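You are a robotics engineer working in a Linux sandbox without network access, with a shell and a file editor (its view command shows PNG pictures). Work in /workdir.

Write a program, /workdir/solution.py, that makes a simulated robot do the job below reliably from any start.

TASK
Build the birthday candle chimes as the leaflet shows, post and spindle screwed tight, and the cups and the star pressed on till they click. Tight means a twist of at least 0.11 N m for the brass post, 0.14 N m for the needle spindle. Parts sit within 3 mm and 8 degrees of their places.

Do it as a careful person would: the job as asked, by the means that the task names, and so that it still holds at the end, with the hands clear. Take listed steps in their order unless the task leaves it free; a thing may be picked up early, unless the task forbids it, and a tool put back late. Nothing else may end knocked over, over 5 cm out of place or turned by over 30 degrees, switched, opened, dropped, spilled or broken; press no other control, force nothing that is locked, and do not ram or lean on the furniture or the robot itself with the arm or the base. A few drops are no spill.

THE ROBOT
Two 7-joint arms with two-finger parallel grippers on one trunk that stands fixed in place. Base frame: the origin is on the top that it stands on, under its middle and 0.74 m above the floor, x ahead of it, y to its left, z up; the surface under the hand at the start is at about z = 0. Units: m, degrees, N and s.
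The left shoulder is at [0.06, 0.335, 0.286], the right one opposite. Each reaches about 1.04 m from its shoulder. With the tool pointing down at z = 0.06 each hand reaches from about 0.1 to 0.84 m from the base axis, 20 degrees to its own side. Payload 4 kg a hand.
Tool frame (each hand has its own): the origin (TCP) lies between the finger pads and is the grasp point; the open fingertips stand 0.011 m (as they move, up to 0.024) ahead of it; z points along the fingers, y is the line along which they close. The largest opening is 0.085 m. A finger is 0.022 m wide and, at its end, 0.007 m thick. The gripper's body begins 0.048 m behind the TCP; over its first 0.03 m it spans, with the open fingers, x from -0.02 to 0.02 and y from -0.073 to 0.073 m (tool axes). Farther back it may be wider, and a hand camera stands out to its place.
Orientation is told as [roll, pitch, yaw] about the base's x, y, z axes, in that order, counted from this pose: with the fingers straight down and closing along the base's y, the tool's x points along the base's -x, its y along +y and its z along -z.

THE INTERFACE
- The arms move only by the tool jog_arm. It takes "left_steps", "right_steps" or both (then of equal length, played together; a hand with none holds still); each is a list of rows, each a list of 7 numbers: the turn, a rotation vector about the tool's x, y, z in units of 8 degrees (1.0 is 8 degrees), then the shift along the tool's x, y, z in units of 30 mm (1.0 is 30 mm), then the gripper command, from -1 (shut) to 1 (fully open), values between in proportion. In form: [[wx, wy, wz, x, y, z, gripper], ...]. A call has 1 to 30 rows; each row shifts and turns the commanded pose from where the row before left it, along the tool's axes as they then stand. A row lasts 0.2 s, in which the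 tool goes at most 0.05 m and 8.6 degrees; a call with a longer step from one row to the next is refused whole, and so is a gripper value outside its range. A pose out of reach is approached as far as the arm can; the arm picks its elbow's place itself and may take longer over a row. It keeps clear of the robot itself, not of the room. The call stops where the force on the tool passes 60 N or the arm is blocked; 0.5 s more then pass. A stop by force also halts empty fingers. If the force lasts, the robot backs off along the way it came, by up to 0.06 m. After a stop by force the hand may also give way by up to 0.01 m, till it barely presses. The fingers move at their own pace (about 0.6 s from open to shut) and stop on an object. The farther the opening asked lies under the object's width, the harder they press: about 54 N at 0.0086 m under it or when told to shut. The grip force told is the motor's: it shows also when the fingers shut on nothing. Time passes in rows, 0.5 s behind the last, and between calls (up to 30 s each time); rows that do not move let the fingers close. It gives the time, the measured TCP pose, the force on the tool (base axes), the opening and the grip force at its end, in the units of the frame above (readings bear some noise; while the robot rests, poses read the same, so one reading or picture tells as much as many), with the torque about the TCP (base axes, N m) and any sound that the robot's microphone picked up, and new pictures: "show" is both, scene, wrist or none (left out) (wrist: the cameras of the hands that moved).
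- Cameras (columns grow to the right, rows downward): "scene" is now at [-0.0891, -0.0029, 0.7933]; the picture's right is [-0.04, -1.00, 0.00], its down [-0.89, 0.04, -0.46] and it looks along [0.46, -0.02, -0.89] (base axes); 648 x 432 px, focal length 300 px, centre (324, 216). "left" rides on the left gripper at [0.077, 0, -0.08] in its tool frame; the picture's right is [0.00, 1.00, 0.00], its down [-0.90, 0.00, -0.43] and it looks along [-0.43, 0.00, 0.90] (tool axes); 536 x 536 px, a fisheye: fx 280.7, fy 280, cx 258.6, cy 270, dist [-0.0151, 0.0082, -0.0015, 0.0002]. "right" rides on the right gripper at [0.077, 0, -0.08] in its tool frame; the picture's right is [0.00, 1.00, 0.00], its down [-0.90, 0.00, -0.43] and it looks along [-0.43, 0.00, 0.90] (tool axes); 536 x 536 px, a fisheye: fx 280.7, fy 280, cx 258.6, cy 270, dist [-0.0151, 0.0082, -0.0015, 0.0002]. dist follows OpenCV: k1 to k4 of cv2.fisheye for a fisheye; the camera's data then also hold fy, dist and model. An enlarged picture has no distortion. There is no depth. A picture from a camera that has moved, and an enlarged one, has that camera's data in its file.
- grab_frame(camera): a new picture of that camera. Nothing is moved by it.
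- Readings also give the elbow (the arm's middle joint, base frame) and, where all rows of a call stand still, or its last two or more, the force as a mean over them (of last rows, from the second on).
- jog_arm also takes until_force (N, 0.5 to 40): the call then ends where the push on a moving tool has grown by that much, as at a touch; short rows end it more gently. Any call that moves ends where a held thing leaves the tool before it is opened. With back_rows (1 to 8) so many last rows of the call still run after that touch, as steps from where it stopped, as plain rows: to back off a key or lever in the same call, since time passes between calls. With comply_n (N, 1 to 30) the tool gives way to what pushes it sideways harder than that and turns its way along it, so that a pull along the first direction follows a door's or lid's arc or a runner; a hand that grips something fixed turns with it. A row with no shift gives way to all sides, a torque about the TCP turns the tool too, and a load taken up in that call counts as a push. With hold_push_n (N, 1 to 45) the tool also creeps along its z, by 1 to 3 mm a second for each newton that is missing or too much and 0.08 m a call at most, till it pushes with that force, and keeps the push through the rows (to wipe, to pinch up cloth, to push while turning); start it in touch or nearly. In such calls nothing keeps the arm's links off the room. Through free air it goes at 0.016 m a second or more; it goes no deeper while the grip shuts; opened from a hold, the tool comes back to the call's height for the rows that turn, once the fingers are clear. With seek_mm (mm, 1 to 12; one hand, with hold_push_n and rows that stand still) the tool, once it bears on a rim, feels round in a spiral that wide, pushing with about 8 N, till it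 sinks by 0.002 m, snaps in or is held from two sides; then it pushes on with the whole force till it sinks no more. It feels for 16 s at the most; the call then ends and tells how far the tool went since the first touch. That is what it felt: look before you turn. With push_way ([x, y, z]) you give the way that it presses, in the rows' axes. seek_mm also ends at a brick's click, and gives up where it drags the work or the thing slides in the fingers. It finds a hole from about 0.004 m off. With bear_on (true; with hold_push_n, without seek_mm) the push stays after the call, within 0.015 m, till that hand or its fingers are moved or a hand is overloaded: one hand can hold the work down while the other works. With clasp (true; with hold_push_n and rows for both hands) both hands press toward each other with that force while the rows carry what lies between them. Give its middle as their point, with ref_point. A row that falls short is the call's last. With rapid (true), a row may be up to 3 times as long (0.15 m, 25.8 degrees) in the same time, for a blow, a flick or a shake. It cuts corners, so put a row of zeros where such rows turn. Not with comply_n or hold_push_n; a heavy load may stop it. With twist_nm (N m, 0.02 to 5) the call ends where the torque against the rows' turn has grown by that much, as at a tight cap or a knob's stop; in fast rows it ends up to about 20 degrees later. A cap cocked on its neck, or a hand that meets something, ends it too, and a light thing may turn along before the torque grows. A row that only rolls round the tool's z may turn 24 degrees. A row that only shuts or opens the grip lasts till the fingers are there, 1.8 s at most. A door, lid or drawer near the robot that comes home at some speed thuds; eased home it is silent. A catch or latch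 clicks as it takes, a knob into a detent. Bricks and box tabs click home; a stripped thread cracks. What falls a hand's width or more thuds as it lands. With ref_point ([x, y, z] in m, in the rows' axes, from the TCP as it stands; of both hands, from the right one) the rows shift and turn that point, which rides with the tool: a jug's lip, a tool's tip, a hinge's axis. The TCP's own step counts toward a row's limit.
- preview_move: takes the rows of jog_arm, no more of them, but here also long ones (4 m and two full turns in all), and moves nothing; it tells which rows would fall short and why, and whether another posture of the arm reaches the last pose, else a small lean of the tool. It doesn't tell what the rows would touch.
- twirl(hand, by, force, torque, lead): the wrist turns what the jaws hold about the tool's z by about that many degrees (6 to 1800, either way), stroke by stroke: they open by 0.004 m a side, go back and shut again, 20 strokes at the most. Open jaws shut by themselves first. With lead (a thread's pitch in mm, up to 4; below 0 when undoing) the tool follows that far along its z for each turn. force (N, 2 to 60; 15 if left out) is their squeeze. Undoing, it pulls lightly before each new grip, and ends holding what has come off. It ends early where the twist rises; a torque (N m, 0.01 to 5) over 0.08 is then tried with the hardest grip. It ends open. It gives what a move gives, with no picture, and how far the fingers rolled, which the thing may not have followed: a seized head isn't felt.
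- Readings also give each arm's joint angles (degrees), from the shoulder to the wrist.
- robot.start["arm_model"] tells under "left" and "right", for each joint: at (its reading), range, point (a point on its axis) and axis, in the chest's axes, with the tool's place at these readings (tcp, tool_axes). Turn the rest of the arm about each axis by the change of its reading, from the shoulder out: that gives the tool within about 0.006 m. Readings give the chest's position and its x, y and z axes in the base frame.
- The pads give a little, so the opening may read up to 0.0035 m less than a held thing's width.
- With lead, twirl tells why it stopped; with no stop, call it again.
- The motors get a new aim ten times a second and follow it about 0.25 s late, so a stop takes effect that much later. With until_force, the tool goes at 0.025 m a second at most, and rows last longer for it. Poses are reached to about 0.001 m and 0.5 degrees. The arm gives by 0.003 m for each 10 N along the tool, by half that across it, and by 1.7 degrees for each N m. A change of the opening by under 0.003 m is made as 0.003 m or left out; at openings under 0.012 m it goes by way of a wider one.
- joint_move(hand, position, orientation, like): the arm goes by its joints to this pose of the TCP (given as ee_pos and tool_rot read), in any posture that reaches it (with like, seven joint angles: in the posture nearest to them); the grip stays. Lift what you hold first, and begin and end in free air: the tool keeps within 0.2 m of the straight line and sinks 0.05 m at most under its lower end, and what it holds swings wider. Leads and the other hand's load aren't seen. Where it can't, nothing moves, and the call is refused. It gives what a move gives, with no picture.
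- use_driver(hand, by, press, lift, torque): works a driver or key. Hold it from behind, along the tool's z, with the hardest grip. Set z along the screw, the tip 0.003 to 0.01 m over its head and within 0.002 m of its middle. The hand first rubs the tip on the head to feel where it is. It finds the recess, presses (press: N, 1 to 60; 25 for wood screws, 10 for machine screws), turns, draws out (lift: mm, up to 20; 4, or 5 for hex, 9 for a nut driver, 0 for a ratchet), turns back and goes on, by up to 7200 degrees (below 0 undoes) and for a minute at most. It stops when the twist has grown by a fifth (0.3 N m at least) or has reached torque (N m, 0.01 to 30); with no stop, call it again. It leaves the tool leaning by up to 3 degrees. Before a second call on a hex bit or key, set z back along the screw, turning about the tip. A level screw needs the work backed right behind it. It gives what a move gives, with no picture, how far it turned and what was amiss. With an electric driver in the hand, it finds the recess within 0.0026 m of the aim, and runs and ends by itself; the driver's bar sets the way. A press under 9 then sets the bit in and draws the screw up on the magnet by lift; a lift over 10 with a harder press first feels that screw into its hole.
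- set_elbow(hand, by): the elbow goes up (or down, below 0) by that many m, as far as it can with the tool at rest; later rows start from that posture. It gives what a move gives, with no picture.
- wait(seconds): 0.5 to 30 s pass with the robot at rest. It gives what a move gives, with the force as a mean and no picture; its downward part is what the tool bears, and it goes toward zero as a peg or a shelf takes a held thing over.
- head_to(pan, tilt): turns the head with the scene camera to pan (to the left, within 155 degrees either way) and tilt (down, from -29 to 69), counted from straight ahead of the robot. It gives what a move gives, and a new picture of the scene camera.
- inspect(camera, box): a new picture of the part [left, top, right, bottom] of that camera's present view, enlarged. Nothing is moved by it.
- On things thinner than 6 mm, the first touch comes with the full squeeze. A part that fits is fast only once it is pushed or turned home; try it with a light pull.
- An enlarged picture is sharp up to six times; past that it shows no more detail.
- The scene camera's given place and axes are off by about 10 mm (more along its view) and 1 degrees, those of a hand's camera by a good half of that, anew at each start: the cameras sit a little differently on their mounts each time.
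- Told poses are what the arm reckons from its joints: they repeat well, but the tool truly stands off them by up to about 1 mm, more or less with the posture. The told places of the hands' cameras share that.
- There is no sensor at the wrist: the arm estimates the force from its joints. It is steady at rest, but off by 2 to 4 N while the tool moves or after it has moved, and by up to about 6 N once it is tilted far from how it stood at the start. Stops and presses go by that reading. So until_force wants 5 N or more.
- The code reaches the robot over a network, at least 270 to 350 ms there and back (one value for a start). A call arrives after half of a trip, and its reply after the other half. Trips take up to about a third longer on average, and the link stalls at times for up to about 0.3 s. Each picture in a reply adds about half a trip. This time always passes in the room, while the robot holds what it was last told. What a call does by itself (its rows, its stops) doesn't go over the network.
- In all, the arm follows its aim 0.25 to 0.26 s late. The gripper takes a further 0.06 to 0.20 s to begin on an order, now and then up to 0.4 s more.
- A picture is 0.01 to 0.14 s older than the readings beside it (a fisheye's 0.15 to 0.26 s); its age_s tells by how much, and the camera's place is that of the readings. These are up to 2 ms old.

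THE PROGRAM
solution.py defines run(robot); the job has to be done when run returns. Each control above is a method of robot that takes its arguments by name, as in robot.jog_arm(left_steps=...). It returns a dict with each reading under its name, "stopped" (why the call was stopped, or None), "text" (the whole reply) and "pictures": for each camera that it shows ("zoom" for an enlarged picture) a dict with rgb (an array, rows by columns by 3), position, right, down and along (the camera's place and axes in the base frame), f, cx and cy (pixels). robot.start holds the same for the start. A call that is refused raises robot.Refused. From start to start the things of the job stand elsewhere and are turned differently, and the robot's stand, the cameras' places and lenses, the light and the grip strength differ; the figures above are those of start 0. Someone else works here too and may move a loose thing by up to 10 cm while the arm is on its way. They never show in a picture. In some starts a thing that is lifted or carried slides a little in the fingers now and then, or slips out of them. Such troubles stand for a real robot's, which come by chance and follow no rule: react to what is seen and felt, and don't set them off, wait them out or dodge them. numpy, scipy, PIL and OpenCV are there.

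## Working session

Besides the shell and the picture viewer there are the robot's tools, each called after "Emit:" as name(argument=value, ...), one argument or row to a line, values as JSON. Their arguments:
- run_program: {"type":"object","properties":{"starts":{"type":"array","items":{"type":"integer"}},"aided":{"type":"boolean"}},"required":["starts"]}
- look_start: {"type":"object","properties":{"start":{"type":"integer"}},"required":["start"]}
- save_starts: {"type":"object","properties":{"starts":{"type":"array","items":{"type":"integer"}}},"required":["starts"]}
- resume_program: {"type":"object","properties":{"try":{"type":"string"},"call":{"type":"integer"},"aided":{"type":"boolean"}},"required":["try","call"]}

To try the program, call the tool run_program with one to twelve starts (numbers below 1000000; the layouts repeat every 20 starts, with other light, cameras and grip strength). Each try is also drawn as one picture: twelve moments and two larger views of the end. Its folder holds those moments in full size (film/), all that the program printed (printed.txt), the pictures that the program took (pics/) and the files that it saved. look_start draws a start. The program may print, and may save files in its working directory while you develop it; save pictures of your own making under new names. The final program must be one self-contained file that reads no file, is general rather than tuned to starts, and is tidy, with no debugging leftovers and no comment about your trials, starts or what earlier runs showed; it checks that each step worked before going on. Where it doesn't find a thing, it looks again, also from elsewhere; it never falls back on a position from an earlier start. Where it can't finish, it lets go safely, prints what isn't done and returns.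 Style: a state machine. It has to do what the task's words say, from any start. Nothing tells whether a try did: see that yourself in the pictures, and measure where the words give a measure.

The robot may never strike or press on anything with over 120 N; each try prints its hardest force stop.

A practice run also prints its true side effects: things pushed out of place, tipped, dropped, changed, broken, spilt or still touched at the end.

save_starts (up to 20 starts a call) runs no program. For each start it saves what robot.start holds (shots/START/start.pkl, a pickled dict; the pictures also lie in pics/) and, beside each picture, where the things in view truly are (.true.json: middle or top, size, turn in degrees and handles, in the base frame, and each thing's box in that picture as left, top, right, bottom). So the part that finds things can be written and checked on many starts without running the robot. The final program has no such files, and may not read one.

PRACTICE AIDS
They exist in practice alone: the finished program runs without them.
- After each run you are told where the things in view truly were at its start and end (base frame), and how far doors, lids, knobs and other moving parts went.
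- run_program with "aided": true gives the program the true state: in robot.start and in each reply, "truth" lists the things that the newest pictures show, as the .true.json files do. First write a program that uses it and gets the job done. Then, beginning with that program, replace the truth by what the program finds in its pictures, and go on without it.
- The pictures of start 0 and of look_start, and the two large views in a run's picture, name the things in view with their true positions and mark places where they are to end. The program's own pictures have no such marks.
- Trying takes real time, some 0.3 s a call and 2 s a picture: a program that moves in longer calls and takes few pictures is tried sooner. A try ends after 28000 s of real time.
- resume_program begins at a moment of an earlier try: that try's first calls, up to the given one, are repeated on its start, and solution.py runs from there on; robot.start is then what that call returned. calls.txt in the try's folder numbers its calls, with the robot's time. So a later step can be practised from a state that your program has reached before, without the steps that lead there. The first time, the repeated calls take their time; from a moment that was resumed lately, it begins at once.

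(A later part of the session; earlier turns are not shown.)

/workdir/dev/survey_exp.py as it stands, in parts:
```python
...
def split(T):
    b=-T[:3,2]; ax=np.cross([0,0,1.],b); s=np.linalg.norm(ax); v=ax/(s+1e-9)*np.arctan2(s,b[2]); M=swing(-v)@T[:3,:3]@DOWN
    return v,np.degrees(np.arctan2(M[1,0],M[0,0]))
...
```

Emit:
run_program(
  starts=[312,313,314,315,316,317,318,319,325,326,329,330],
  aided=false,
)

```text
start 312: the program ran to its end; ended at 1349 s after 706 calls; force stops 0; side effects: none; picture: runs/036_start312/film.png
truly, at the start (base frame, m): blue chime base middle [0.335, -0.044, 0.019], turned -89.0 degrees; red chime candle middle [0.407, 0.291, 0.051], turned -89.0 degrees; red chime candle middle [0.408, 0.232, 0.051], turned -89.0 degrees; red chime candle middle [0.41, 0.172, 0.051], turned -89.0 degrees; red chime candle middle [0.411, 0.112, 0.051], turned -89.0 degrees; steel bell bracket middle [0.268, -0.263, 0.039], turned -88.0 degrees; copper bell middle [0.185, -0.279, 0.01], turned 159.0 degrees; copper bell middle [0.455, -0.177, 0.017], turned -148.0 degrees; brass vane wheel middle [0.454, -0.418, 0.053], turned -73.0 degrees; brass candle cup middle [0.224, 0.372, 0.017], turned -164.0 degrees; brass candle cup middle [0.188, 0.063, 0.017], turned -73.0 degrees; brass candle cup middle [0.173, 0.173, 0.017], turned 180.0 degrees; brass candle cup middle [0.215, 0.244, 0.017], turned -53.0 degrees; brass post middle [0.351, -0.215, 0.061], turned -88.0 degrees; needle spindle middle [0.191, -0.095, 0.008], turned 168.0 degrees; yellow star middle [0.187, -0.434, 0.006], turned -141.0 degrees
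truly, at the end (base frame, m): blue chime base middle [0.334, -0.044, 0.019], turned -89.0 degrees; red chime candle middle [0.291, -0.003, 0.071], turned -132.0 degrees; red chime candle middle [0.375, -0.001, 0.071], turned -116.0 degrees; red chime candle middle [0.377, -0.085, 0.071], turned -102.0 degrees; red chime candle middle [0.292, -0.087, 0.071], turned -117.0 degrees; steel bell bracket middle [0.334, -0.045, 0.123], turned -89.0 degrees; copper bell middle [0.333, -0.001, 0.124], turned -124.0 degrees; copper bell middle [0.335, -0.088, 0.124], turned -144.0 degrees; brass vane wheel middle [0.334, -0.044, 0.175], turned 91.0 degrees; brass candle cup middle [0.377, -0.086, 0.03], turned -147.0 degrees; brass candle cup middle [0.375, -0.001, 0.03], turned -102.0 degrees; brass candle cup middle [0.291, -0.002, 0.03], turned 168.0 degrees; brass candle cup middle [0.292, -0.087, 0.03], turned -83.0 degrees; brass post middle [0.334, -0.044, 0.075], turned -86.0 degrees; needle spindle middle [0.334, -0.044, 0.158], turned 22.0 degrees; yellow star middle [0.334, -0.044, 0.238], turned 92.0 degrees

start 313: the program ran to its end; ended at 1401 s after 764 calls; force stops 0; side effects: none; picture: runs/036_start313/film.png
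truly, at the start (base frame, m): blue chime base middle [0.266, 0.048, 0.019], turned -11.0 degrees; red chime candle middle [0.359, 0.39, 0.051], turned -90.0 degrees; red chime candle middle [0.359, 0.33, 0.051], turned -90.0 degrees; red chime candle middle [0.359, 0.27, 0.051], turned -90.0 degrees; red chime candle middle [0.359, 0.21, 0.051], turned -90.0 degrees; steel bell bracket middle [0.245, -0.174, 0.039], turned -91.0 degrees; copper bell middle [0.163, -0.306, 0.01], turned -146.0 degrees; copper bell middle [0.449, -0.176, 0.017], turned -34.0 degrees; brass vane wheel middle [0.382, -0.337, 0.053], turned 59.0 degrees; brass candle cup middle [0.221, 0.255, 0.017], turned 179.0 degrees; brass candle cup middle [0.421, 0.24, 0.017], turned 154.0 degrees; brass candle cup middle [0.421, 0.176, 0.017], turned 87.0 degrees; brass candle cup middle [0.229, 0.388, 0.015], turned 129.0 degrees; brass post middle [0.331, -0.13, 0.061], turned -91.0 degrees; needle spindle middle [0.465, -0.076, 0.008], turned 27.0 degrees; yellow star middle [0.288, -0.224, 0.018], turned 5.0 degrees
truly, at the end (base frame, m): blue chime base middle [0.266, 0.048, 0.019], turned -12.0 degrees; red chime candle middle [0.316, 0.08, 0.071], turned -160.0 degrees; red chime candle middle [0.215, 0.015, 0.071], turned -161.0 degrees; red chime candle middle [0.233, 0.097, 0.071], turned -130.0 degrees; red chime candle middle [0.298, -0.003, 0.071], turned -131.0 degrees; steel bell bracket middle [0.265, 0.048, 0.123], turned -102.0 degrees; copper bell middle [0.275, 0.091, 0.124], turned -113.0 degrees; copper bell middle [0.256, 0.005, 0.124], turned 76.0 degrees; brass vane wheel middle [0.266, 0.048, 0.175], turned -102.0 degrees; brass candle cup middle [0.299, -0.002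, 0.03], turned 153.0 degrees; brass candle cup middle [0.216, 0.015, 0.03], turned 83.0 degrees; brass candle cup middle [0.233, 0.098, 0.03], turned 60.0 degrees; brass candle cup middle [0.316, 0.081, 0.03], turned 150.0 degrees; brass post middle [0.266, 0.048, 0.075], turned -72.0 degrees; needle spindle middle [0.266, 0.048, 0.158], turned 73.0 degrees; yellow star middle [0.267, 0.048, 0.238], turned 78.0 degrees

start 314: the program ran to its end; ended at 1589 s after 847 calls; force stops 0; side effects: none; picture: runs/036_start314/film.png
truly, at the start (base frame, m): blue chime base middle [0.341, 0.04, 0.019], turned -87.0 degrees; red chime candle middle [0.359, 0.39, 0.051], turned -90.0 degrees; red chime candle middle [0.359, 0.33, 0.051], turned -90.0 degrees; red chime candle middle [0.359, 0.27, 0.051], turned -90.0 degrees; red chime candle middle [0.359, 0.21, 0.051], turned -90.0 degrees; steel bell bracket middle [0.29, -0.158, 0.039], turned -91.0 degrees; copper bell middle [0.239, -0.336, 0.017], turned -81.0 degrees; copper bell middle [0.161, -0.214, 0.01], turned -102.0 degrees; brass vane wheel middle [0.402, -0.281, 0.065], turned -91.0 degrees; brass candle cup middle [0.19, 0.115, 0.017], turned -146.0 degrees; brass candle cup middle [0.209, 0.196, 0.017], turned -112.0 degrees; brass candle cup middle [0.454, 0.29, 0.017], turned 78.0 degrees; brass candle cup middle [0.318, 0.487, 0.017], turned 35.0 degrees; brass post middle [0.376, -0.115, 0.061], turned -91.0 degrees; needle spindle middle [0.273, -0.238, 0.021], turned -177.0 degrees; yellow star middle [0.503, -0.266, 0.006], turned 71.0 degrees
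truly, at the end (base frame, m): blue chime base middle [0.34, 0.039, 0.019], turned -87.0 degrees; red chime candle middle [0.301, -0.006, 0.071], turned -162.0 degrees; red chime candle middle [0.385, -0.001, 0.071], turned -161.0 degrees; red chime candle middle [0.296, 0.079, 0.071], turned -117.0 degrees; red chime candle middle [0.38, 0.085, 0.071], turned -102.0 degrees; steel bell bracket middle [0.34, 0.039, 0.123], turned -87.0 degrees; copper bell middle [0.343, -0.004, 0.124], turned 163.0 degrees; copper bell middle [0.337, 0.084, 0.124], turned -38.0 degrees; brass vane wheel middle [0.34, 0.04, 0.175], turned -176.0 degrees; brass candle cup middle [0.38, 0.084, 0.03], turned -173.0 degrees; brass candle cup middle [0.3, -0.005, 0.03], turned -137.0 degrees; brass candle cup middle [0.385, 0.0, 0.03], turned 24.0 degrees; brass candle cup middle [0.295, 0.079, 0.03], turned 14.0 degrees; brass post middle [0.34, 0.039, 0.075], turned -103.0 degrees; needle spindle middle [0.34, 0.039, 0.158], turned -64.0 degrees; yellow star middle [0.341, 0.04, 0.238], turned 94.0 degrees
pick: the cup has left the fingers
carry: the cup has left the fingers
insert: the cup has shifted in the fingers
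pick: the wheel has left the fingers

start 315: the program ran to its end; ended at 1255 s after 703 calls; force stops 0; side effects: none; picture: runs/036_start315/film.png
truly, at the start (base frame, m): blue chime base middle [0.253, 0.027, 0.019], turned -92.0 degrees; red chime candle middle [0.359, 0.39, 0.051], turned -90.0 degrees; red chime candle middle [0.359, 0.33, 0.051], turned -90.0 degrees; red chime candle middle [0.359, 0.27, 0.051], turned -90.0 degrees; red chime candle middle [0.359, 0.21, 0.051], turned -90.0 degrees; steel bell bracket middle [0.287, -0.18, 0.039], turned -95.0 degrees; copper bell middle [0.188, -0.224, 0.01], turned -72.0 degrees; copper bell middle [0.339, -0.243, 0.022], turned -28.0 degrees; brass vane wheel middle [0.401, -0.372, 0.053], turned -46.0 degrees; brass candle cup middle [0.392, 0.15, 0.017], turned 42.0 degrees; brass candle cup middle [0.342, 0.473, 0.017], turned 117.0 degrees; brass candle cup middle [0.218, 0.308, 0.017], turned -164.0 degrees; brass candle cup middle [0.251, 0.467, 0.017], turned -160.0 degrees; brass post middle [0.376, -0.142, 0.061], turned -95.0 degrees; needle spindle middle [0.444, 0.038, 0.008], turned 64.0 degrees; yellow star middle [0.268, -0.399, 0.011], turned 17.0 degrees
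truly, at the end (base frame, m): blue chime base middle [0.252, 0.027, 0.019], turned -93.0 degrees; red chime candle middle [0.292, -0.018, 0.071], turned -168.0 degrees; red chime candle middle [0.208, -0.014, 0.071], turned -168.0 degrees; red chime candle middle [0.213, 0.071, 0.071], turned -136.0 degrees; red chime candle middle [0.297, 0.067, 0.071], turned -123.0 degrees; steel bell bracket middle [0.253, 0.026, 0.123], turned -93.0 degrees; copper bell middle [0.251, -0.018, 0.124], turned -17.0 degrees; copper bell middle [0.255, 0.07, 0.124], turned 87.0 degrees; brass vane wheel middle [0.253, 0.027, 0.175], turned -1.0 degrees; brass candle cup middle [0.212, 0.071, 0.03], turned -19.0 degrees; brass candle cup middle [0.297, 0.067, 0.03], turned 40.0 degrees; brass candle cup middle [0.293, -0.018, 0.03], turned 163.0 degrees; brass candle cup middle [0.208, -0.014, 0.03], turned 106.0 degrees; brass post middle [0.252, 0.027, 0.075], turned -83.0 degrees; needle spindle middle [0.252, 0.027, 0.158], turned -25.0 degrees; yellow star middle [0.253, 0.026, 0.238], turned -93.0 degrees

start 316: the program ran to its end; ended at 1307 s after 724 calls; force stops 0; side effects: none; picture: runs/036_start316/film.png
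truly, at the start (base frame, m): blue chime base middle [0.27, 0.038, 0.019], turned 84.0 degrees; red chime candle middle [0.359, 0.39, 0.051], turned -90.0 degrees; red chime candle middle [0.359, 0.33, 0.051], turned -90.0 degrees; red chime candle middle [0.359, 0.27, 0.051], turned -90.0 degrees; red chime candle middle [0.359, 0.21, 0.051], turned -90.0 degrees; steel bell bracket middle [0.259, -0.15, 0.039], turned -90.0 degrees; copper bell middle [0.435, -0.089, 0.022], turned -64.0 degrees; copper bell middle [0.331, -0.382, 0.01], turned 155.0 degrees; brass vane wheel middle [0.374, -0.27, 0.065], turned -90.0 degrees; brass candle cup middle [0.409, 0.438, 0.017], turned 135.0 degrees; brass candle cup middle [0.429, 0.343, 0.017], turned -71.0 degrees; brass candle cup middle [0.45, 0.008, 0.017], turned 131.0 degrees; brass candle cup middle [0.196, 0.367, 0.017], turned -46.0 degrees; brass post middle [0.344, -0.105, 0.061], turned -90.0 degrees; needle spindle middle [0.181, -0.284, 0.008], turned -70.0 degrees; yellow star middle [0.208, -0.34, 0.009], turned 52.0 degrees
truly, at the end (base frame, m): blue chime base middle [0.27, 0.038, 0.019], turned 84.0 degrees; red chime candle middle [0.308, -0.009, 0.071], turned -171.0 degrees; red chime candle middle [0.316, 0.076, 0.071], turned -141.0 degrees; red chime candle middle [0.233, 0.084, 0.071], turned -141.0 degrees; red chime candle middle [0.223, 0.0, 0.071], turned -141.0 degrees; steel bell bracket middle [0.27, 0.037, 0.123], turned -96.0 degrees; copper bell middle [0.266, -0.006, 0.124], turned -40.0 degrees; copper bell middle [0.275, 0.082, 0.124], turned -136.0 degrees; brass vane wheel middle [0.27, 0.038, 0.175], turned -95.0 degrees; brass candle cup middle [0.224, 0.0, 0.03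], turned -98.0 degrees; brass candle cup middle [0.317, 0.076, 0.03], turned -130.0 degrees; brass candle cup middle [0.232, 0.085, 0.03], turned 111.0 degrees; brass candle cup middle [0.308, -0.009, 0.03], turned -143.0 degrees; brass post middle [0.27, 0.038, 0.075], turned -81.0 degrees; needle spindle middle [0.27, 0.038, 0.158], turned -4.0 degrees; yellow star middle [0.27, 0.038, 0.238], turned 84.0 degrees
approach: the cup is no longer there

start 317: the program ran to its end; ended at 1445 s after 769 calls; force stops 0; side effects: none; picture: runs/036_start317/film.png
truly, at the start (base frame, m): blue chime base middle [0.282, -0.17, 0.019], turned -84.0 degrees; red chime candle middle [0.203, 0.179, 0.051], turned -68.0 degrees; red chime candle middle [0.226, 0.123, 0.051], turned -68.0 degrees; red chime candle middle [0.249, 0.068, 0.051], turned -68.0 degrees; red chime candle middle [0.272, 0.012, 0.051], turned -68.0 degrees; steel bell bracket middle [0.256, -0.368, 0.039], turned -89.0 degrees; copper bell middle [0.173, -0.405, 0.01], turned 150.0 degrees; copper bell middle [0.273, -0.609, 0.01], turned 32.0 degrees; brass vane wheel middle [0.392, -0.546, 0.053], turned 172.0 degrees; brass candle cup middle [0.424, 0.156, 0.017], turned -98.0 degrees; brass candle cup middle [0.337, 0.283, 0.017], turned -89.0 degrees; brass candle cup middle [0.435, 0.084, 0.017], turned 120.0 degrees; brass candle cup middle [0.455, -0.039, 0.017], turned -144.0 degrees; brass post middle [0.34, -0.322, 0.061], turned -89.0 degrees; needle spindle middle [0.447, -0.283, 0.015], turned 26.0 degrees; yellow star middle [0.209, -0.327, 0.01], turned 175.0 degrees
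truly, at the end (base frame, m): blue chime base middle [0.281, -0.169, 0.019], turned -85.0 degrees; red chime candle middle [0.243, -0.215, 0.071], turned -74.0 degrees; red chime candle middle [0.235, -0.131, 0.071], turned -103.0 degrees; red chime candle middle [0.327, -0.208, 0.071], turned -123.0 degrees; red chime candle middle [0.319, -0.123, 0.071], turned -93.0 degrees; steel bell bracket middle [0.281, -0.17, 0.123], turned -84.0 degrees; copper bell middle [0.276, -0.126, 0.124], turned -69.0 degrees; copper bell middle [0.286, -0.213, 0.124], turned 96.0 degrees; brass vane wheel middle [0.281, -0.17, 0.175], turned -40.0 degrees; brass candle cup middle [0.235, -0.131, 0.03], turned -108.0 degrees; brass candle cup middle [0.243, -0.216, 0.03], turned 156.0 degrees; brass candle cup middle [0.327, -0.208, 0.03], turned 76.0 degrees; brass candle cup middle [0.319, -0.123, 0.03], turned -171.0 degrees; brass post middle [0.281, -0.169, 0.075], turned -46.0 degrees; needle spindle middle [0.281, -0.169, 0.158], turned -90.0 degrees; yellow star middle [0.28, -0.17, 0.238], turned 96.0 degrees
carry: the cup has left the fingers

start 318: the program ran to its end; ended at 1269 s after 686 calls; force stops 0; side effects: none; picture: runs/036_start318/film.png
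truly, at the start (base frame, m): blue chime base middle [0.383, 0.159, 0.019], turned 170.0 degrees; red chime candle middle [0.359, 0.49, 0.051], turned -90.0 degrees; red chime candle middle [0.359, 0.43, 0.051], turned -90.0 degrees; red chime candle middle [0.359, 0.37, 0.051], turned -90.0 degrees; red chime candle middle [0.359, 0.31, 0.051], turned -90.0 degrees; steel bell bracket middle [0.17, -0.088, 0.039], turned -79.0 degrees; copper bell middle [0.284, -0.154, 0.022], turned 154.0 degrees; copper bell middle [0.125, -0.12, 0.016], turned -162.0 degrees; brass vane wheel middle [0.243, -0.323, 0.053], turned -99.0 degrees; brass candle cup middle [0.164, 0.227, 0.017], turned -169.0 degrees; brass candle cup middle [0.439, 0.496, 0.017], turned -106.0 degrees; brass candle cup middle [0.202, 0.435, 0.017], turned 82.0 degrees; brass candle cup middle [0.227, 0.553, 0.017], turned -155.0 degrees; brass post middle [0.244, -0.027, 0.061], turned -79.0 degrees; needle spindle middle [0.165, 0.094, 0.008], turned -123.0 degrees; yellow star middle [0.142, -0.218, 0.012], turned -62.0 degrees
truly, at the end (base frame, m): blue chime base middle [0.382, 0.159, 0.019], turned 169.0 degrees; red chime candle middle [0.416, 0.11, 0.071], turned -144.0 degrees; red chime candle middle [0.333, 0.125, 0.071], turned -144.0 degrees; red chime candle middle [0.432, 0.193, 0.071], turned -115.0 degrees; red chime candle middle [0.348, 0.209, 0.071], turned -101.0 degrees; steel bell bracket middle [0.383, 0.16, 0.123], turned -10.0 degrees; copper bell middle [0.339, 0.167, 0.124], turned -172.0 degrees; copper bell middle [0.426, 0.152, 0.124], turned -143.0 degrees; brass vane wheel middle [0.382, 0.16, 0.175], turned -10.0 degrees; brass candle cup middle [0.416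, 0.11, 0.03], turned 149.0 degrees; brass candle cup middle [0.348, 0.209, 0.03], turned -147.0 degrees; brass candle cup middle [0.333, 0.125, 0.03], turned 10.0 degrees; brass candle cup middle [0.432, 0.193, 0.03], turned 120.0 degrees; brass post middle [0.382, 0.159, 0.075], turned -29.0 degrees; needle spindle middle [0.382, 0.159, 0.158], turned -108.0 degrees; yellow star middle [0.382, 0.16, 0.238], turned -10.0 degrees

start 319: the program ran to its end; ended at 1371 s after 728 calls; force stops 0; side effects: none; picture: runs/036_start319/film.png
truly, at the start (base frame, m): blue chime base middle [0.351, -0.063, 0.019], turned -84.0 degrees; red chime candle middle [0.412, 0.311, 0.051], turned -99.0 degrees; red chime candle middle [0.403, 0.252, 0.051], turned -99.0 degrees; red chime candle middle [0.393, 0.193, 0.051], turned -99.0 degrees; red chime candle middle [0.384, 0.134, 0.051], turned -99.0 degrees; steel bell bracket middle [0.271, -0.277, 0.039], turned -88.0 degrees; copper bell middle [0.171, -0.192, 0.01], turned -114.0 degrees; copper bell middle [0.444, -0.289, 0.022], turned -44.0 degrees; brass vane wheel middle [0.409, -0.453, 0.053], turned 79.0 degrees; brass candle cup middle [0.452, 0.222, 0.015], turned -134.0 degrees; brass candle cup middle [0.218, 0.346, 0.017], turned -97.0 degrees; brass candle cup middle [0.269, 0.238, 0.015], turned 178.0 degrees; brass candle cup middle [0.287, 0.1, 0.015], turned 171.0 degrees; brass post middle [0.355, -0.23, 0.061], turned -88.0 degrees; needle spindle middle [0.216, 0.0, 0.008], turned -85.0 degrees; yellow star middle [0.181, -0.353, 0.006], turned -118.0 degrees
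truly, at the end (base frame, m): blue chime base middle [0.35, -0.063, 0.019], turned -84.0 degrees; red chime candle middle [0.388, -0.016, 0.071], turned -168.0 degrees; red chime candle middle [0.304, -0.025, 0.071], turned -136.0 degrees; red chime candle middle [0.397, -0.101, 0.071], turned -153.0 degrees; red chime candle middle [0.313, -0.11, 0.071], turned -153.0 degrees; steel bell bracket middle [0.35, -0.063, 0.123], turned -83.0 degrees; copper bell middle [0.356, -0.107, 0.124], turned -105.0 degrees; copper bell middle [0.346, -0.019, 0.124], turned -37.0 degrees; brass vane wheel middle [0.351, -0.063, 0.175], turned -174.0 degrees; brass candle cup middle [0.313, -0.109, 0.03], turned -101.0 degrees; brass candle cup middle [0.397, -0.101, 0.03], turned -107.0 degrees; brass candle cup middle [0.304, -0.025, 0.03], turned -120.0 degrees; brass candle cup middle [0.388, -0.016, 0.03], turned -64.0 degrees; brass post middle [0.35, -0.063, 0.075], turned -67.0 degrees; needle spindle middle [0.35, -0.063, 0.158], turned 90.0 degrees; yellow star middle [0.352, -0.063, 0.238], turned 96.0 degrees

start 325: the program ran to its end; ended at 1282 s after 726 calls; force stops 0; side effects: none; picture: runs/036_start325/film.png
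truly, at the start (base frame, m): blue chime base middle [0.253, 0.047, 0.019], turned -178.0 degrees; red chime candle middle [0.315, 0.37, 0.051], turned -90.0 degrees; red chime candle middle [0.315, 0.31, 0.051], turned -90.0 degrees; red chime candle middle [0.314, 0.25, 0.051], turned -90.0 degrees; red chime candle middle [0.314, 0.19, 0.051], turned -90.0 degrees; steel bell bracket middle [0.209, -0.15, 0.039], turned -90.0 degrees; copper bell middle [0.344, -0.133, 0.022], turned 177.0 degrees; copper bell middle [0.287, -0.386, 0.01], turned 158.0 degrees; brass vane wheel middle [0.39, -0.309, 0.053], turned 12.0 degrees; brass candle cup middle [0.419, 0.294, 0.017], turned -105.0 degrees; brass candle cup middle [0.408, 0.372, 0.017], turned -105.0 degrees; brass candle cup middle [0.154, 0.245, 0.017], turned -159.0 degrees; brass candle cup middle [0.18, 0.478, 0.017], turned 45.0 degrees; brass post middle [0.294, -0.105, 0.061], turned -90.0 degrees; needle spindle middle [0.138, -0.107, 0.008], turned -123.0 degrees; yellow star middle [0.19, -0.318, 0.018], turned 149.0 degrees
truly, at the end (base frame, m): blue chime base middle [0.253, 0.048, 0.019], turned -177.0 degrees; red chime candle middle [0.298, 0.008, 0.071], turned -162.0 degrees; red chime candle middle [0.293, 0.093, 0.071], turned -132.0 degrees; red chime candle middle [0.209, 0.088, 0.071], turned -132.0 degrees; red chime candle middle [0.213, 0.003, 0.071], turned -131.0 degrees; steel bell bracket middle [0.253, 0.047, 0.123], turned -88.0 degrees; copper bell middle [0.254, 0.003, 0.124], turned 179.0 degrees; copper bell middle [0.252, 0.091, 0.124], turned -116.0 degrees; brass vane wheel middle [0.253, 0.048, 0.175], turned 2.0 degrees; brass candle cup middle [0.209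, 0.088, 0.03], turned -163.0 degrees; brass candle cup middle [0.294, 0.093, 0.03], turned -177.0 degrees; brass candle cup middle [0.298, 0.008, 0.03], turned -162.0 degrees; brass candle cup middle [0.213, 0.004, 0.03], turned 78.0 degrees; brass post middle [0.253, 0.048, 0.075], turned -72.0 degrees; needle spindle middle [0.253, 0.048, 0.158], turned 57.0 degrees; yellow star middle [0.252, 0.048, 0.238], turned 92.0 degrees
approach: the cup is no longer there
carry: the bell has left the fingers

start 326: the program ran to its end; ended at 1542 s after 786 calls; force stops 0; side effects: none; picture: runs/036_start326/film.png
truly, at the start (base frame, m): blue chime base middle [0.358, -0.059, 0.019], turned -14.0 degrees; red chime candle middle [0.36, 0.279, 0.051], turned -89.0 degrees; red chime candle middle [0.361, 0.219, 0.051], turned -89.0 degrees; red chime candle middle [0.363, 0.159, 0.051], turned -89.0 degrees; red chime candle middle [0.364, 0.099, 0.051], turned -89.0 degrees; steel bell bracket middle [0.247, -0.25, 0.039], turned -90.0 degrees; copper bell middle [0.174, -0.321, 0.01], turned 173.0 degrees; copper bell middle [0.404, -0.252, 0.022], turned 160.0 degrees; brass vane wheel middle [0.181, -0.43, 0.053], turned 94.0 degrees; brass candle cup middle [0.225, 0.326, 0.017], turned -155.0 degrees; brass candle cup middle [0.214, 0.257, 0.017], turned 90.0 degrees; brass candle cup middle [0.295, 0.35, 0.017], turned 9.0 degrees; brass candle cup middle [0.419, 0.143, 0.017], turned -121.0 degrees; brass post middle [0.332, -0.204, 0.06], turned -90.0 degrees; needle spindle middle [0.336, -0.326, 0.02], turned -9.0 degrees; yellow star middle [0.206, -0.068, 0.006], turned 65.0 degrees
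truly, at the end (base frame, m): blue chime base middle [0.357, -0.059, 0.019], turned -14.0 degrees; red chime candle middle [0.326, -0.008, 0.071], turned -133.0 degrees; red chime candle middle [0.305, -0.09, 0.071], turned -133.0 degrees; red chime candle middle [0.388, -0.111, 0.071], turned -103.0 degrees; red chime candle middle [0.408, -0.029, 0.071], turned -102.0 degrees; steel bell bracket middle [0.357, -0.06, 0.123], turned -104.0 degrees; copper bell middle [0.346, -0.102, 0.124], turned 54.0 degrees; copper bell middle [0.368, -0.018, 0.124], turned -169.0 degrees; brass vane wheel middle [0.357, -0.059, 0.175], turned 32.0 degrees; brass candle cup middle [0.305, -0.09, 0.03], turned 86.0 degrees; brass candle cup middle [0.326, -0.008, 0.03], turned 60.0 degrees; brass candle cup middle [0.388, -0.111, 0.03], turned -18.0 degrees; brass candle cup middle [0.408, -0.028, 0.03], turned 116.0 degrees; brass post middle [0.357, -0.059, 0.075], turned -89.0 degrees; needle spindle middle [0.357, -0.059, 0.158], turned 4.0 degrees; yellow star middle [0.357, -0.059, 0.238], turned 76.0 degrees
pick: the cup has left the fingers
pick: the fingers closed to 16 mm instead of 22 mm

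start 329: the program ran to its end; ended at 1429 s after 740 calls; force stops 0; side effects: none; picture: runs/036_start329/film.png
truly, at the start (base frame, m): blue chime base middle [0.194, 0.044, 0.019], turned 171.0 degrees; red chime candle middle [0.377, 0.369, 0.051], turned -92.0 degrees; red chime candle middle [0.374, 0.309, 0.051], turned -92.0 degrees; red chime candle middle [0.372, 0.249, 0.051], turned -92.0 degrees; red chime candle middle [0.37, 0.189, 0.051], turned -92.0 degrees; steel bell bracket middle [0.284, -0.156, 0.039], turned -96.0 degrees; copper bell middle [0.192, -0.159, 0.01], turned -33.0 degrees; copper bell middle [0.209, -0.323, 0.01], turned 40.0 degrees; brass vane wheel middle [0.385, -0.356, 0.053], turned 22.0 degrees; brass candle cup middle [0.173, 0.218, 0.017], turned 164.0 degrees; brass candle cup middle [0.378, 0.058, 0.017], turned -4.0 degrees; brass candle cup middle [0.202, 0.382, 0.017], turned 121.0 degrees; brass candle cup middle [0.37, 0.469, 0.017], turned 171.0 degrees; brass post middle [0.373, -0.12, 0.061], turned -96.0 degrees; needle spindle middle [0.402, -0.195, 0.02], turned -49.0 degrees; yellow star middle [0.411, -0.05, 0.006], turned 6.0 degrees
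truly, at the end (base frame, m): blue chime base middle [0.194, 0.044, 0.019], turned 171.0 degrees; red chime candle middle [0.145, 0.009, 0.071], turned 168.0 degrees; red chime candle middle [0.229, -0.004, 0.071], turned -161.0 degrees; red chime candle middle [0.242, 0.079, 0.071], turned -132.0 degrees; red chime candle middle [0.159, 0.093, 0.071], turned -158.0 degrees; steel bell bracket middle [0.194, 0.044, 0.123], turned -8.0 degrees; copper bell middle [0.237, 0.039, 0.124], turned -10.0 degrees; copper bell middle [0.151, 0.051, 0.124], turned 61.0 degrees; brass vane wheel middle [0.194, 0.044, 0.175], turned -6.0 degrees; brass candle cup middle [0.145, 0.009, 0.03], turned 139.0 degrees; brass candle cup middle [0.159, 0.093, 0.03], turned 17.0 degrees; brass candle cup middle [0.229, -0.004, 0.03], turned 25.0 degrees; brass candle cup middle [0.242, 0.08, 0.03], turned -62.0 degrees; brass post middle [0.194, 0.044, 0.075], turned -60.0 degrees; needle spindle middle [0.194, 0.044, 0.158], turned 107.0 degrees; yellow star middle [0.194, 0.044, 0.238], turned 172.0 degrees
pick: the bracket has left the fingers

start 330: the program ran to its end; ended at 1543 s after 792 calls; force stops 0; side effects: none; picture: runs/036_start330/film.png
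truly, at the start (base frame, m): blue chime base middle [0.239, -0.099, 0.019], turned -94.0 degrees; red chime candle middle [0.306, 0.244, 0.051], turned -94.0 degrees; red chime candle middle [0.302, 0.185, 0.051], turned -94.0 degrees; red chime candle middle [0.298, 0.125, 0.051], turned -94.0 degrees; red chime candle middle [0.295, 0.065, 0.051], turned -94.0 degrees; steel bell bracket middle [0.186, -0.293, 0.039], turned -91.0 degrees; copper bell middle [0.37, -0.207, 0.01], turned -170.0 degrees; copper bell middle [0.428, -0.374, 0.01], turned 180.0 degrees; brass vane wheel middle [0.327, -0.478, 0.053], turned -13.0 degrees; brass candle cup middle [0.381, 0.063, 0.017], turned 151.0 degrees; brass candle cup middle [0.117, 0.095, 0.017], turned -23.0 degrees; brass candle cup middle [0.398, -0.116, 0.017], turned 44.0 degrees; brass candle cup middle [0.212, 0.338, 0.017], turned -138.0 degrees; brass post middle [0.272, -0.25, 0.061], turned -91.0 degrees; needle spindle middle [0.283, -0.323, 0.02], turned -6.0 degrees; yellow star middle [0.199, -0.532, 0.006], turned -127.0 degrees
truly, at the end (base frame, m): blue chime base middle [0.239, -0.099, 0.019], turned -96.0 degrees; red chime candle middle [0.192, -0.137, 0.071], turned -160.0 degrees; red chime candle middle [0.285, -0.061, 0.071], turned -129.0 degrees; red chime candle middle [0.201, -0.053, 0.071], turned -130.0 degrees; red chime candle middle [0.277, -0.145, 0.071], turned -115.0 degrees; steel bell bracket middle [0.239, -0.099, 0.123], turned -96.0 degrees; copper bell middle [0.243, -0.056, 0.124], turned -130.0 degrees; copper bell middle [0.235, -0.143, 0.124], turned -111.0 degrees; brass vane wheel middle [0.239, -0.099, 0.175], turned 172.0 degrees; brass candle cup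 middle [0.277, -0.145, 0.03], turned 145.0 degrees; brass candle cup middle [0.201, -0.052, 0.03], turned -60.0 degrees; brass candle cup middle [0.285, -0.061, 0.03], turned 113.0 degrees; brass candle cup middle [0.192, -0.137, 0.03], turned -174.0 degrees; brass post middle [0.239, -0.099, 0.075], turned -82.0 degrees; needle spindle middle [0.239, -0.099, 0.158], turned -71.0 degrees; yellow star middle [0.239, -0.098, 0.238], turned 84.0 degrees
carry: the cup has left the fingers
pick: the left arm has no room to go on
```

```bash
cd /workdir; md5sum solution.py runs/036_start312/solution.py; grep -l "Not done" runs/036_*/printed.txt; python3 - <<'EOF'
import numpy as np,cv2,glob,os
# told true end places in mm: base x,y,yaw | bracket x,y,yaw | bells | wheel | star | cups | candles
E={312:((334,-44,-89),(334,-45,-89),[(333,-1),(335,-88)],(334,-44),(334,-44),[(377,-86),(375,-1),(291,-2),(292,-87)],[(291,-3),(375,-1),(377,-85),(292,-87)]),
313:((266,48,-12),(265,48,-102),[(275,91),(256,5)],(266,48),(267,48),[(299,-2),(216,15),(233,98),(316,81)],[(316,80),(215,15),(233,97),(298,-3)]),
314:((340,39,-87),(340,39,-87),[(343,-4),(337,84)],(340,40),(341,40),[(380,84),(300,-5),(385,0),(295,79)],[(301,-6),(385,-1),(296,79),(380,85)]),
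315:((252,27,-93),(253,26,-93),[(251,-18),(255,70)],(253,27),(253,26),[(212,71),(297,67),(293,-18),(208,-14)],[(292,-18),(208,-14),(213,71),(297,67)]),
316:((270,38,84),(270,37,-96),[(266,-6),(275,82)],(270,38),(270,38),[(224,0),(317,76),(232,85),(308,-9)],[(308,-9),(316,76),(233,84),(223,0)]),
317:((281,-169,-85),(281,-170,-84),[(276,-126),(286,-213)],(281,-170),(280,-170),[(235,-131),(243,-216),(327,-208),(319,-123)],[(243,-215),(235,-131),(327,-208),(319,-123)]),
318:((382,159,169),(383,160,-10),[(339,167),(426,152)],(382,160),(382,160),[(416,110),(348,209),(333,125),(432,193)],[(416,110),(333,125),(432,193),(348,209)]),
319:((350,-63,-84),(350,-63,-83),[(356,-107),(346,-19)],(351,-63),(352,-63),[(313,-109),(397,-101),(304,-25),(388,-16)],[(388,-16),(304,-25),(397,-101),(313,-110)]),
325:((253,48,-177),(253,47,-88),[(254,3),(252,91)],(253,48),(252,48),[(209,88),(294,93),(298,8),(213,4)],[(298,8),(293,93),(209,88),(213,3)]),
326:((357,-59,-14),(357,-60,-104),[(346,-102),(368,-18)],(357,-59),(357,-59),[(305,-90),(326,-8),(388,-111),(408,-28)],[(326,-8),(305,-90),(388,-111),(408,-29)]),
329:((194,44,171),(194,44,-8),[(237,39),(151,51)],(194,44),(194,44),[(145,9),(159,93),(229,-4),(242,80)],[(145,9),(229,-4),(242,79),(159,93)]),
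330:((239,-99,-96),(239,-99,-96),[(243,-56),(235,-143)],(239,-99),(239,-98),[(277,-145),(201,-52),(285,-61),(192,-137)],[(192,-137),(285,-61),(201,-53),(277,-145)])}
c=lambda p:complex(*p[:2]); ims=[]
for k,(b,br,bells,w,s,cups,cans) in E.items():
    ring=lambda r,a:[c(b)+r*np.exp(1j*np.radians(b[2]+a+90*i)) for i in range(4)]
    off=lambda ps,places:max(min(abs(c(p)-q) for q in places) for p in ps)
    print(k,'bracket %.1f mm %d deg'%(off([br],[c(b)]),(br[2]-b[2]+45)%90-45),'bells %.1f wheel %.1f star %.1f cups %.1f candles %.1f'%(off(bells,ring(44,0)),off([w],[c(b)]),off([s],[c(b)]),off(cups,ring(60,45)),off(cans,ring(60,45))))
    f=sorted(glob.glob(f'runs/036_start{k}/pics/*_zoom.png'),key=lambda f:int(os.path.basename(f).split('_')[0]))[-2]
    im=np.ascontiguousarray(cv2.resize(cv2.imread(f),(440,440),interpolation=cv2.INTER_AREA)[::-1,::-1]); cv2.putText(im,str(k),(6,24),0,0.8,(255,255,255),2); ims.append(im)
cv2.imwrite('/tmp/ends036.png',np.vstack([np.hstack(ims[i:i+4]) for i in (0,4,8)]))
EOF
```

```text
8348f2018c580a4fb45c2054104097a0  solution.py
8348f2018c580a4fb45c2054104097a0  runs/036_start312/solution.py
312 bracket 1.0 mm 0 deg bells 1.0 wheel 0.0 star 0.0 cups 0.7 candles 0.7
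313 bracket 1.0 mm 0 deg bells 0.9 wheel 0.0 star 1.0 cups 0.5 candles 1.4
314 bracket 0.0 mm 0 deg bells 1.3 wheel 1.0 star 1.4 cups 1.2 candles 1.4
315 bracket 1.4 mm 0 deg bells 1.7 wheel 1.0 star 1.4 cups 1.0 candles 1.3
316 bracket 1.0 mm 0 deg bells 0.6 wheel 0.0 star 0.0 cups 0.7 candles 1.0
317 bracket 1.0 mm 1 deg bells 1.4 wheel 1.0 star 1.4 cups 1.2 candles 0.6
318 bracket 1.4 mm 1 deg bells 1.6 wheel 1.0 star 1.0 cups 0.9 candles 0.9
319 bracket 0.0 mm 1 deg bells 1.4 wheel 1.0 star 2.0 cups 1.0 candles 0.8
325 bracket 1.0 mm -1 deg bells 1.7 wheel 0.0 star 1.0 cups 0.9 candles 0.6
326 bracket 1.0 mm 0 deg bells 1.7 wheel 0.0 star 0.0 cups 0.6 candles 1.0
329 bracket 0.0 mm 1 deg bells 1.9 wheel 0.0 star 0.0 cups 0.9 candles 0.6
330 bracket 0.0 mm 0 deg bells 1.0 wheel 0.0 star 1.0 cups 0.7 candles 0.7
```

```bash
cd /workdir; md5sum solution.py; wc -l solution.py; ls -la /tmp/ends036.png; ls
```

```text
8348f2018c580a4fb45c2054104097a0  solution.py
2012 solution.py
-rw-r--r-- 1 agent agent 3126322 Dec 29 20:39 /tmp/ends036.png
dev
layouts.txt
pics
runs
shots
solution.py
start0
```

View /tmp/ends036.png

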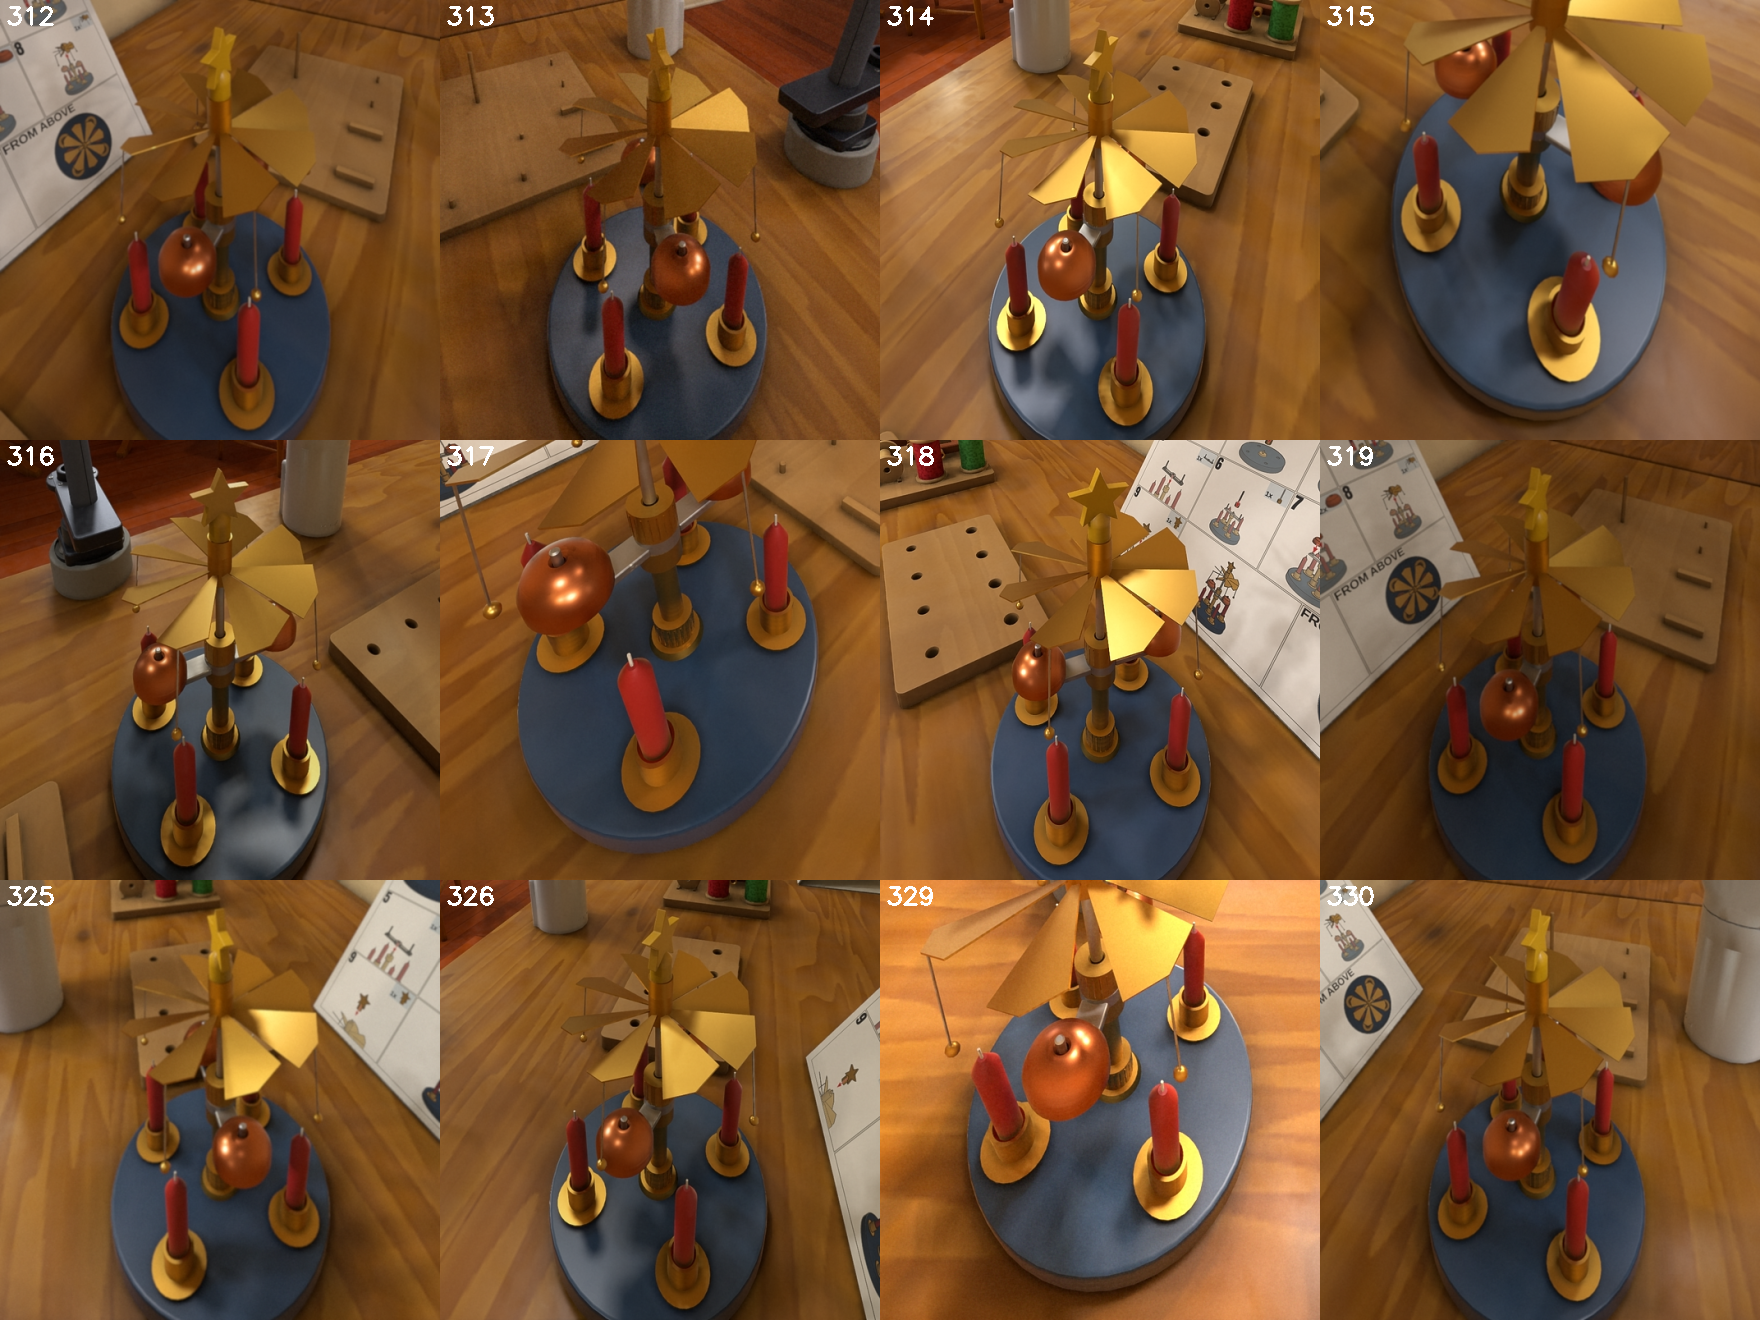

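```bash
cd /workdir; python3 -m py_compile solution.py && echo compiles; grep -nE "^(import|from) " solution.py; echo ---; grep -nEi "open\(|np\.load|imread|imwrite|pickle|truth|\.save\(|debug|todo|trial|earlier run|start [0-9]|layout|run 0" solution.py; echo ---; ls runs | tail -15; rm -rf __pycache__; md5sum solution.py
```

```text
compiles
10:import contextlib
11:import copy
12:import functools
13:import itertools
14:import math
15:import re
16:from collections import namedtuple
17:from dataclasses import dataclass, field, replace
18:from enum import Enum
20:import cv2
21:import numpy as np
22:from numpy.linalg import inv, norm
23:from scipy.optimize import least_squares
24:from scipy.spatial.transform import Rotation
---
---
034_start310
034_start311
035_start86
036_start312
036_start313
036_start314
036_start315
036_start316
036_start317
036_start318
036_start319
036_start325
036_start326
036_start329
036_start330
8348f2018c580a4fb45c2054104097a0  solution.py
```

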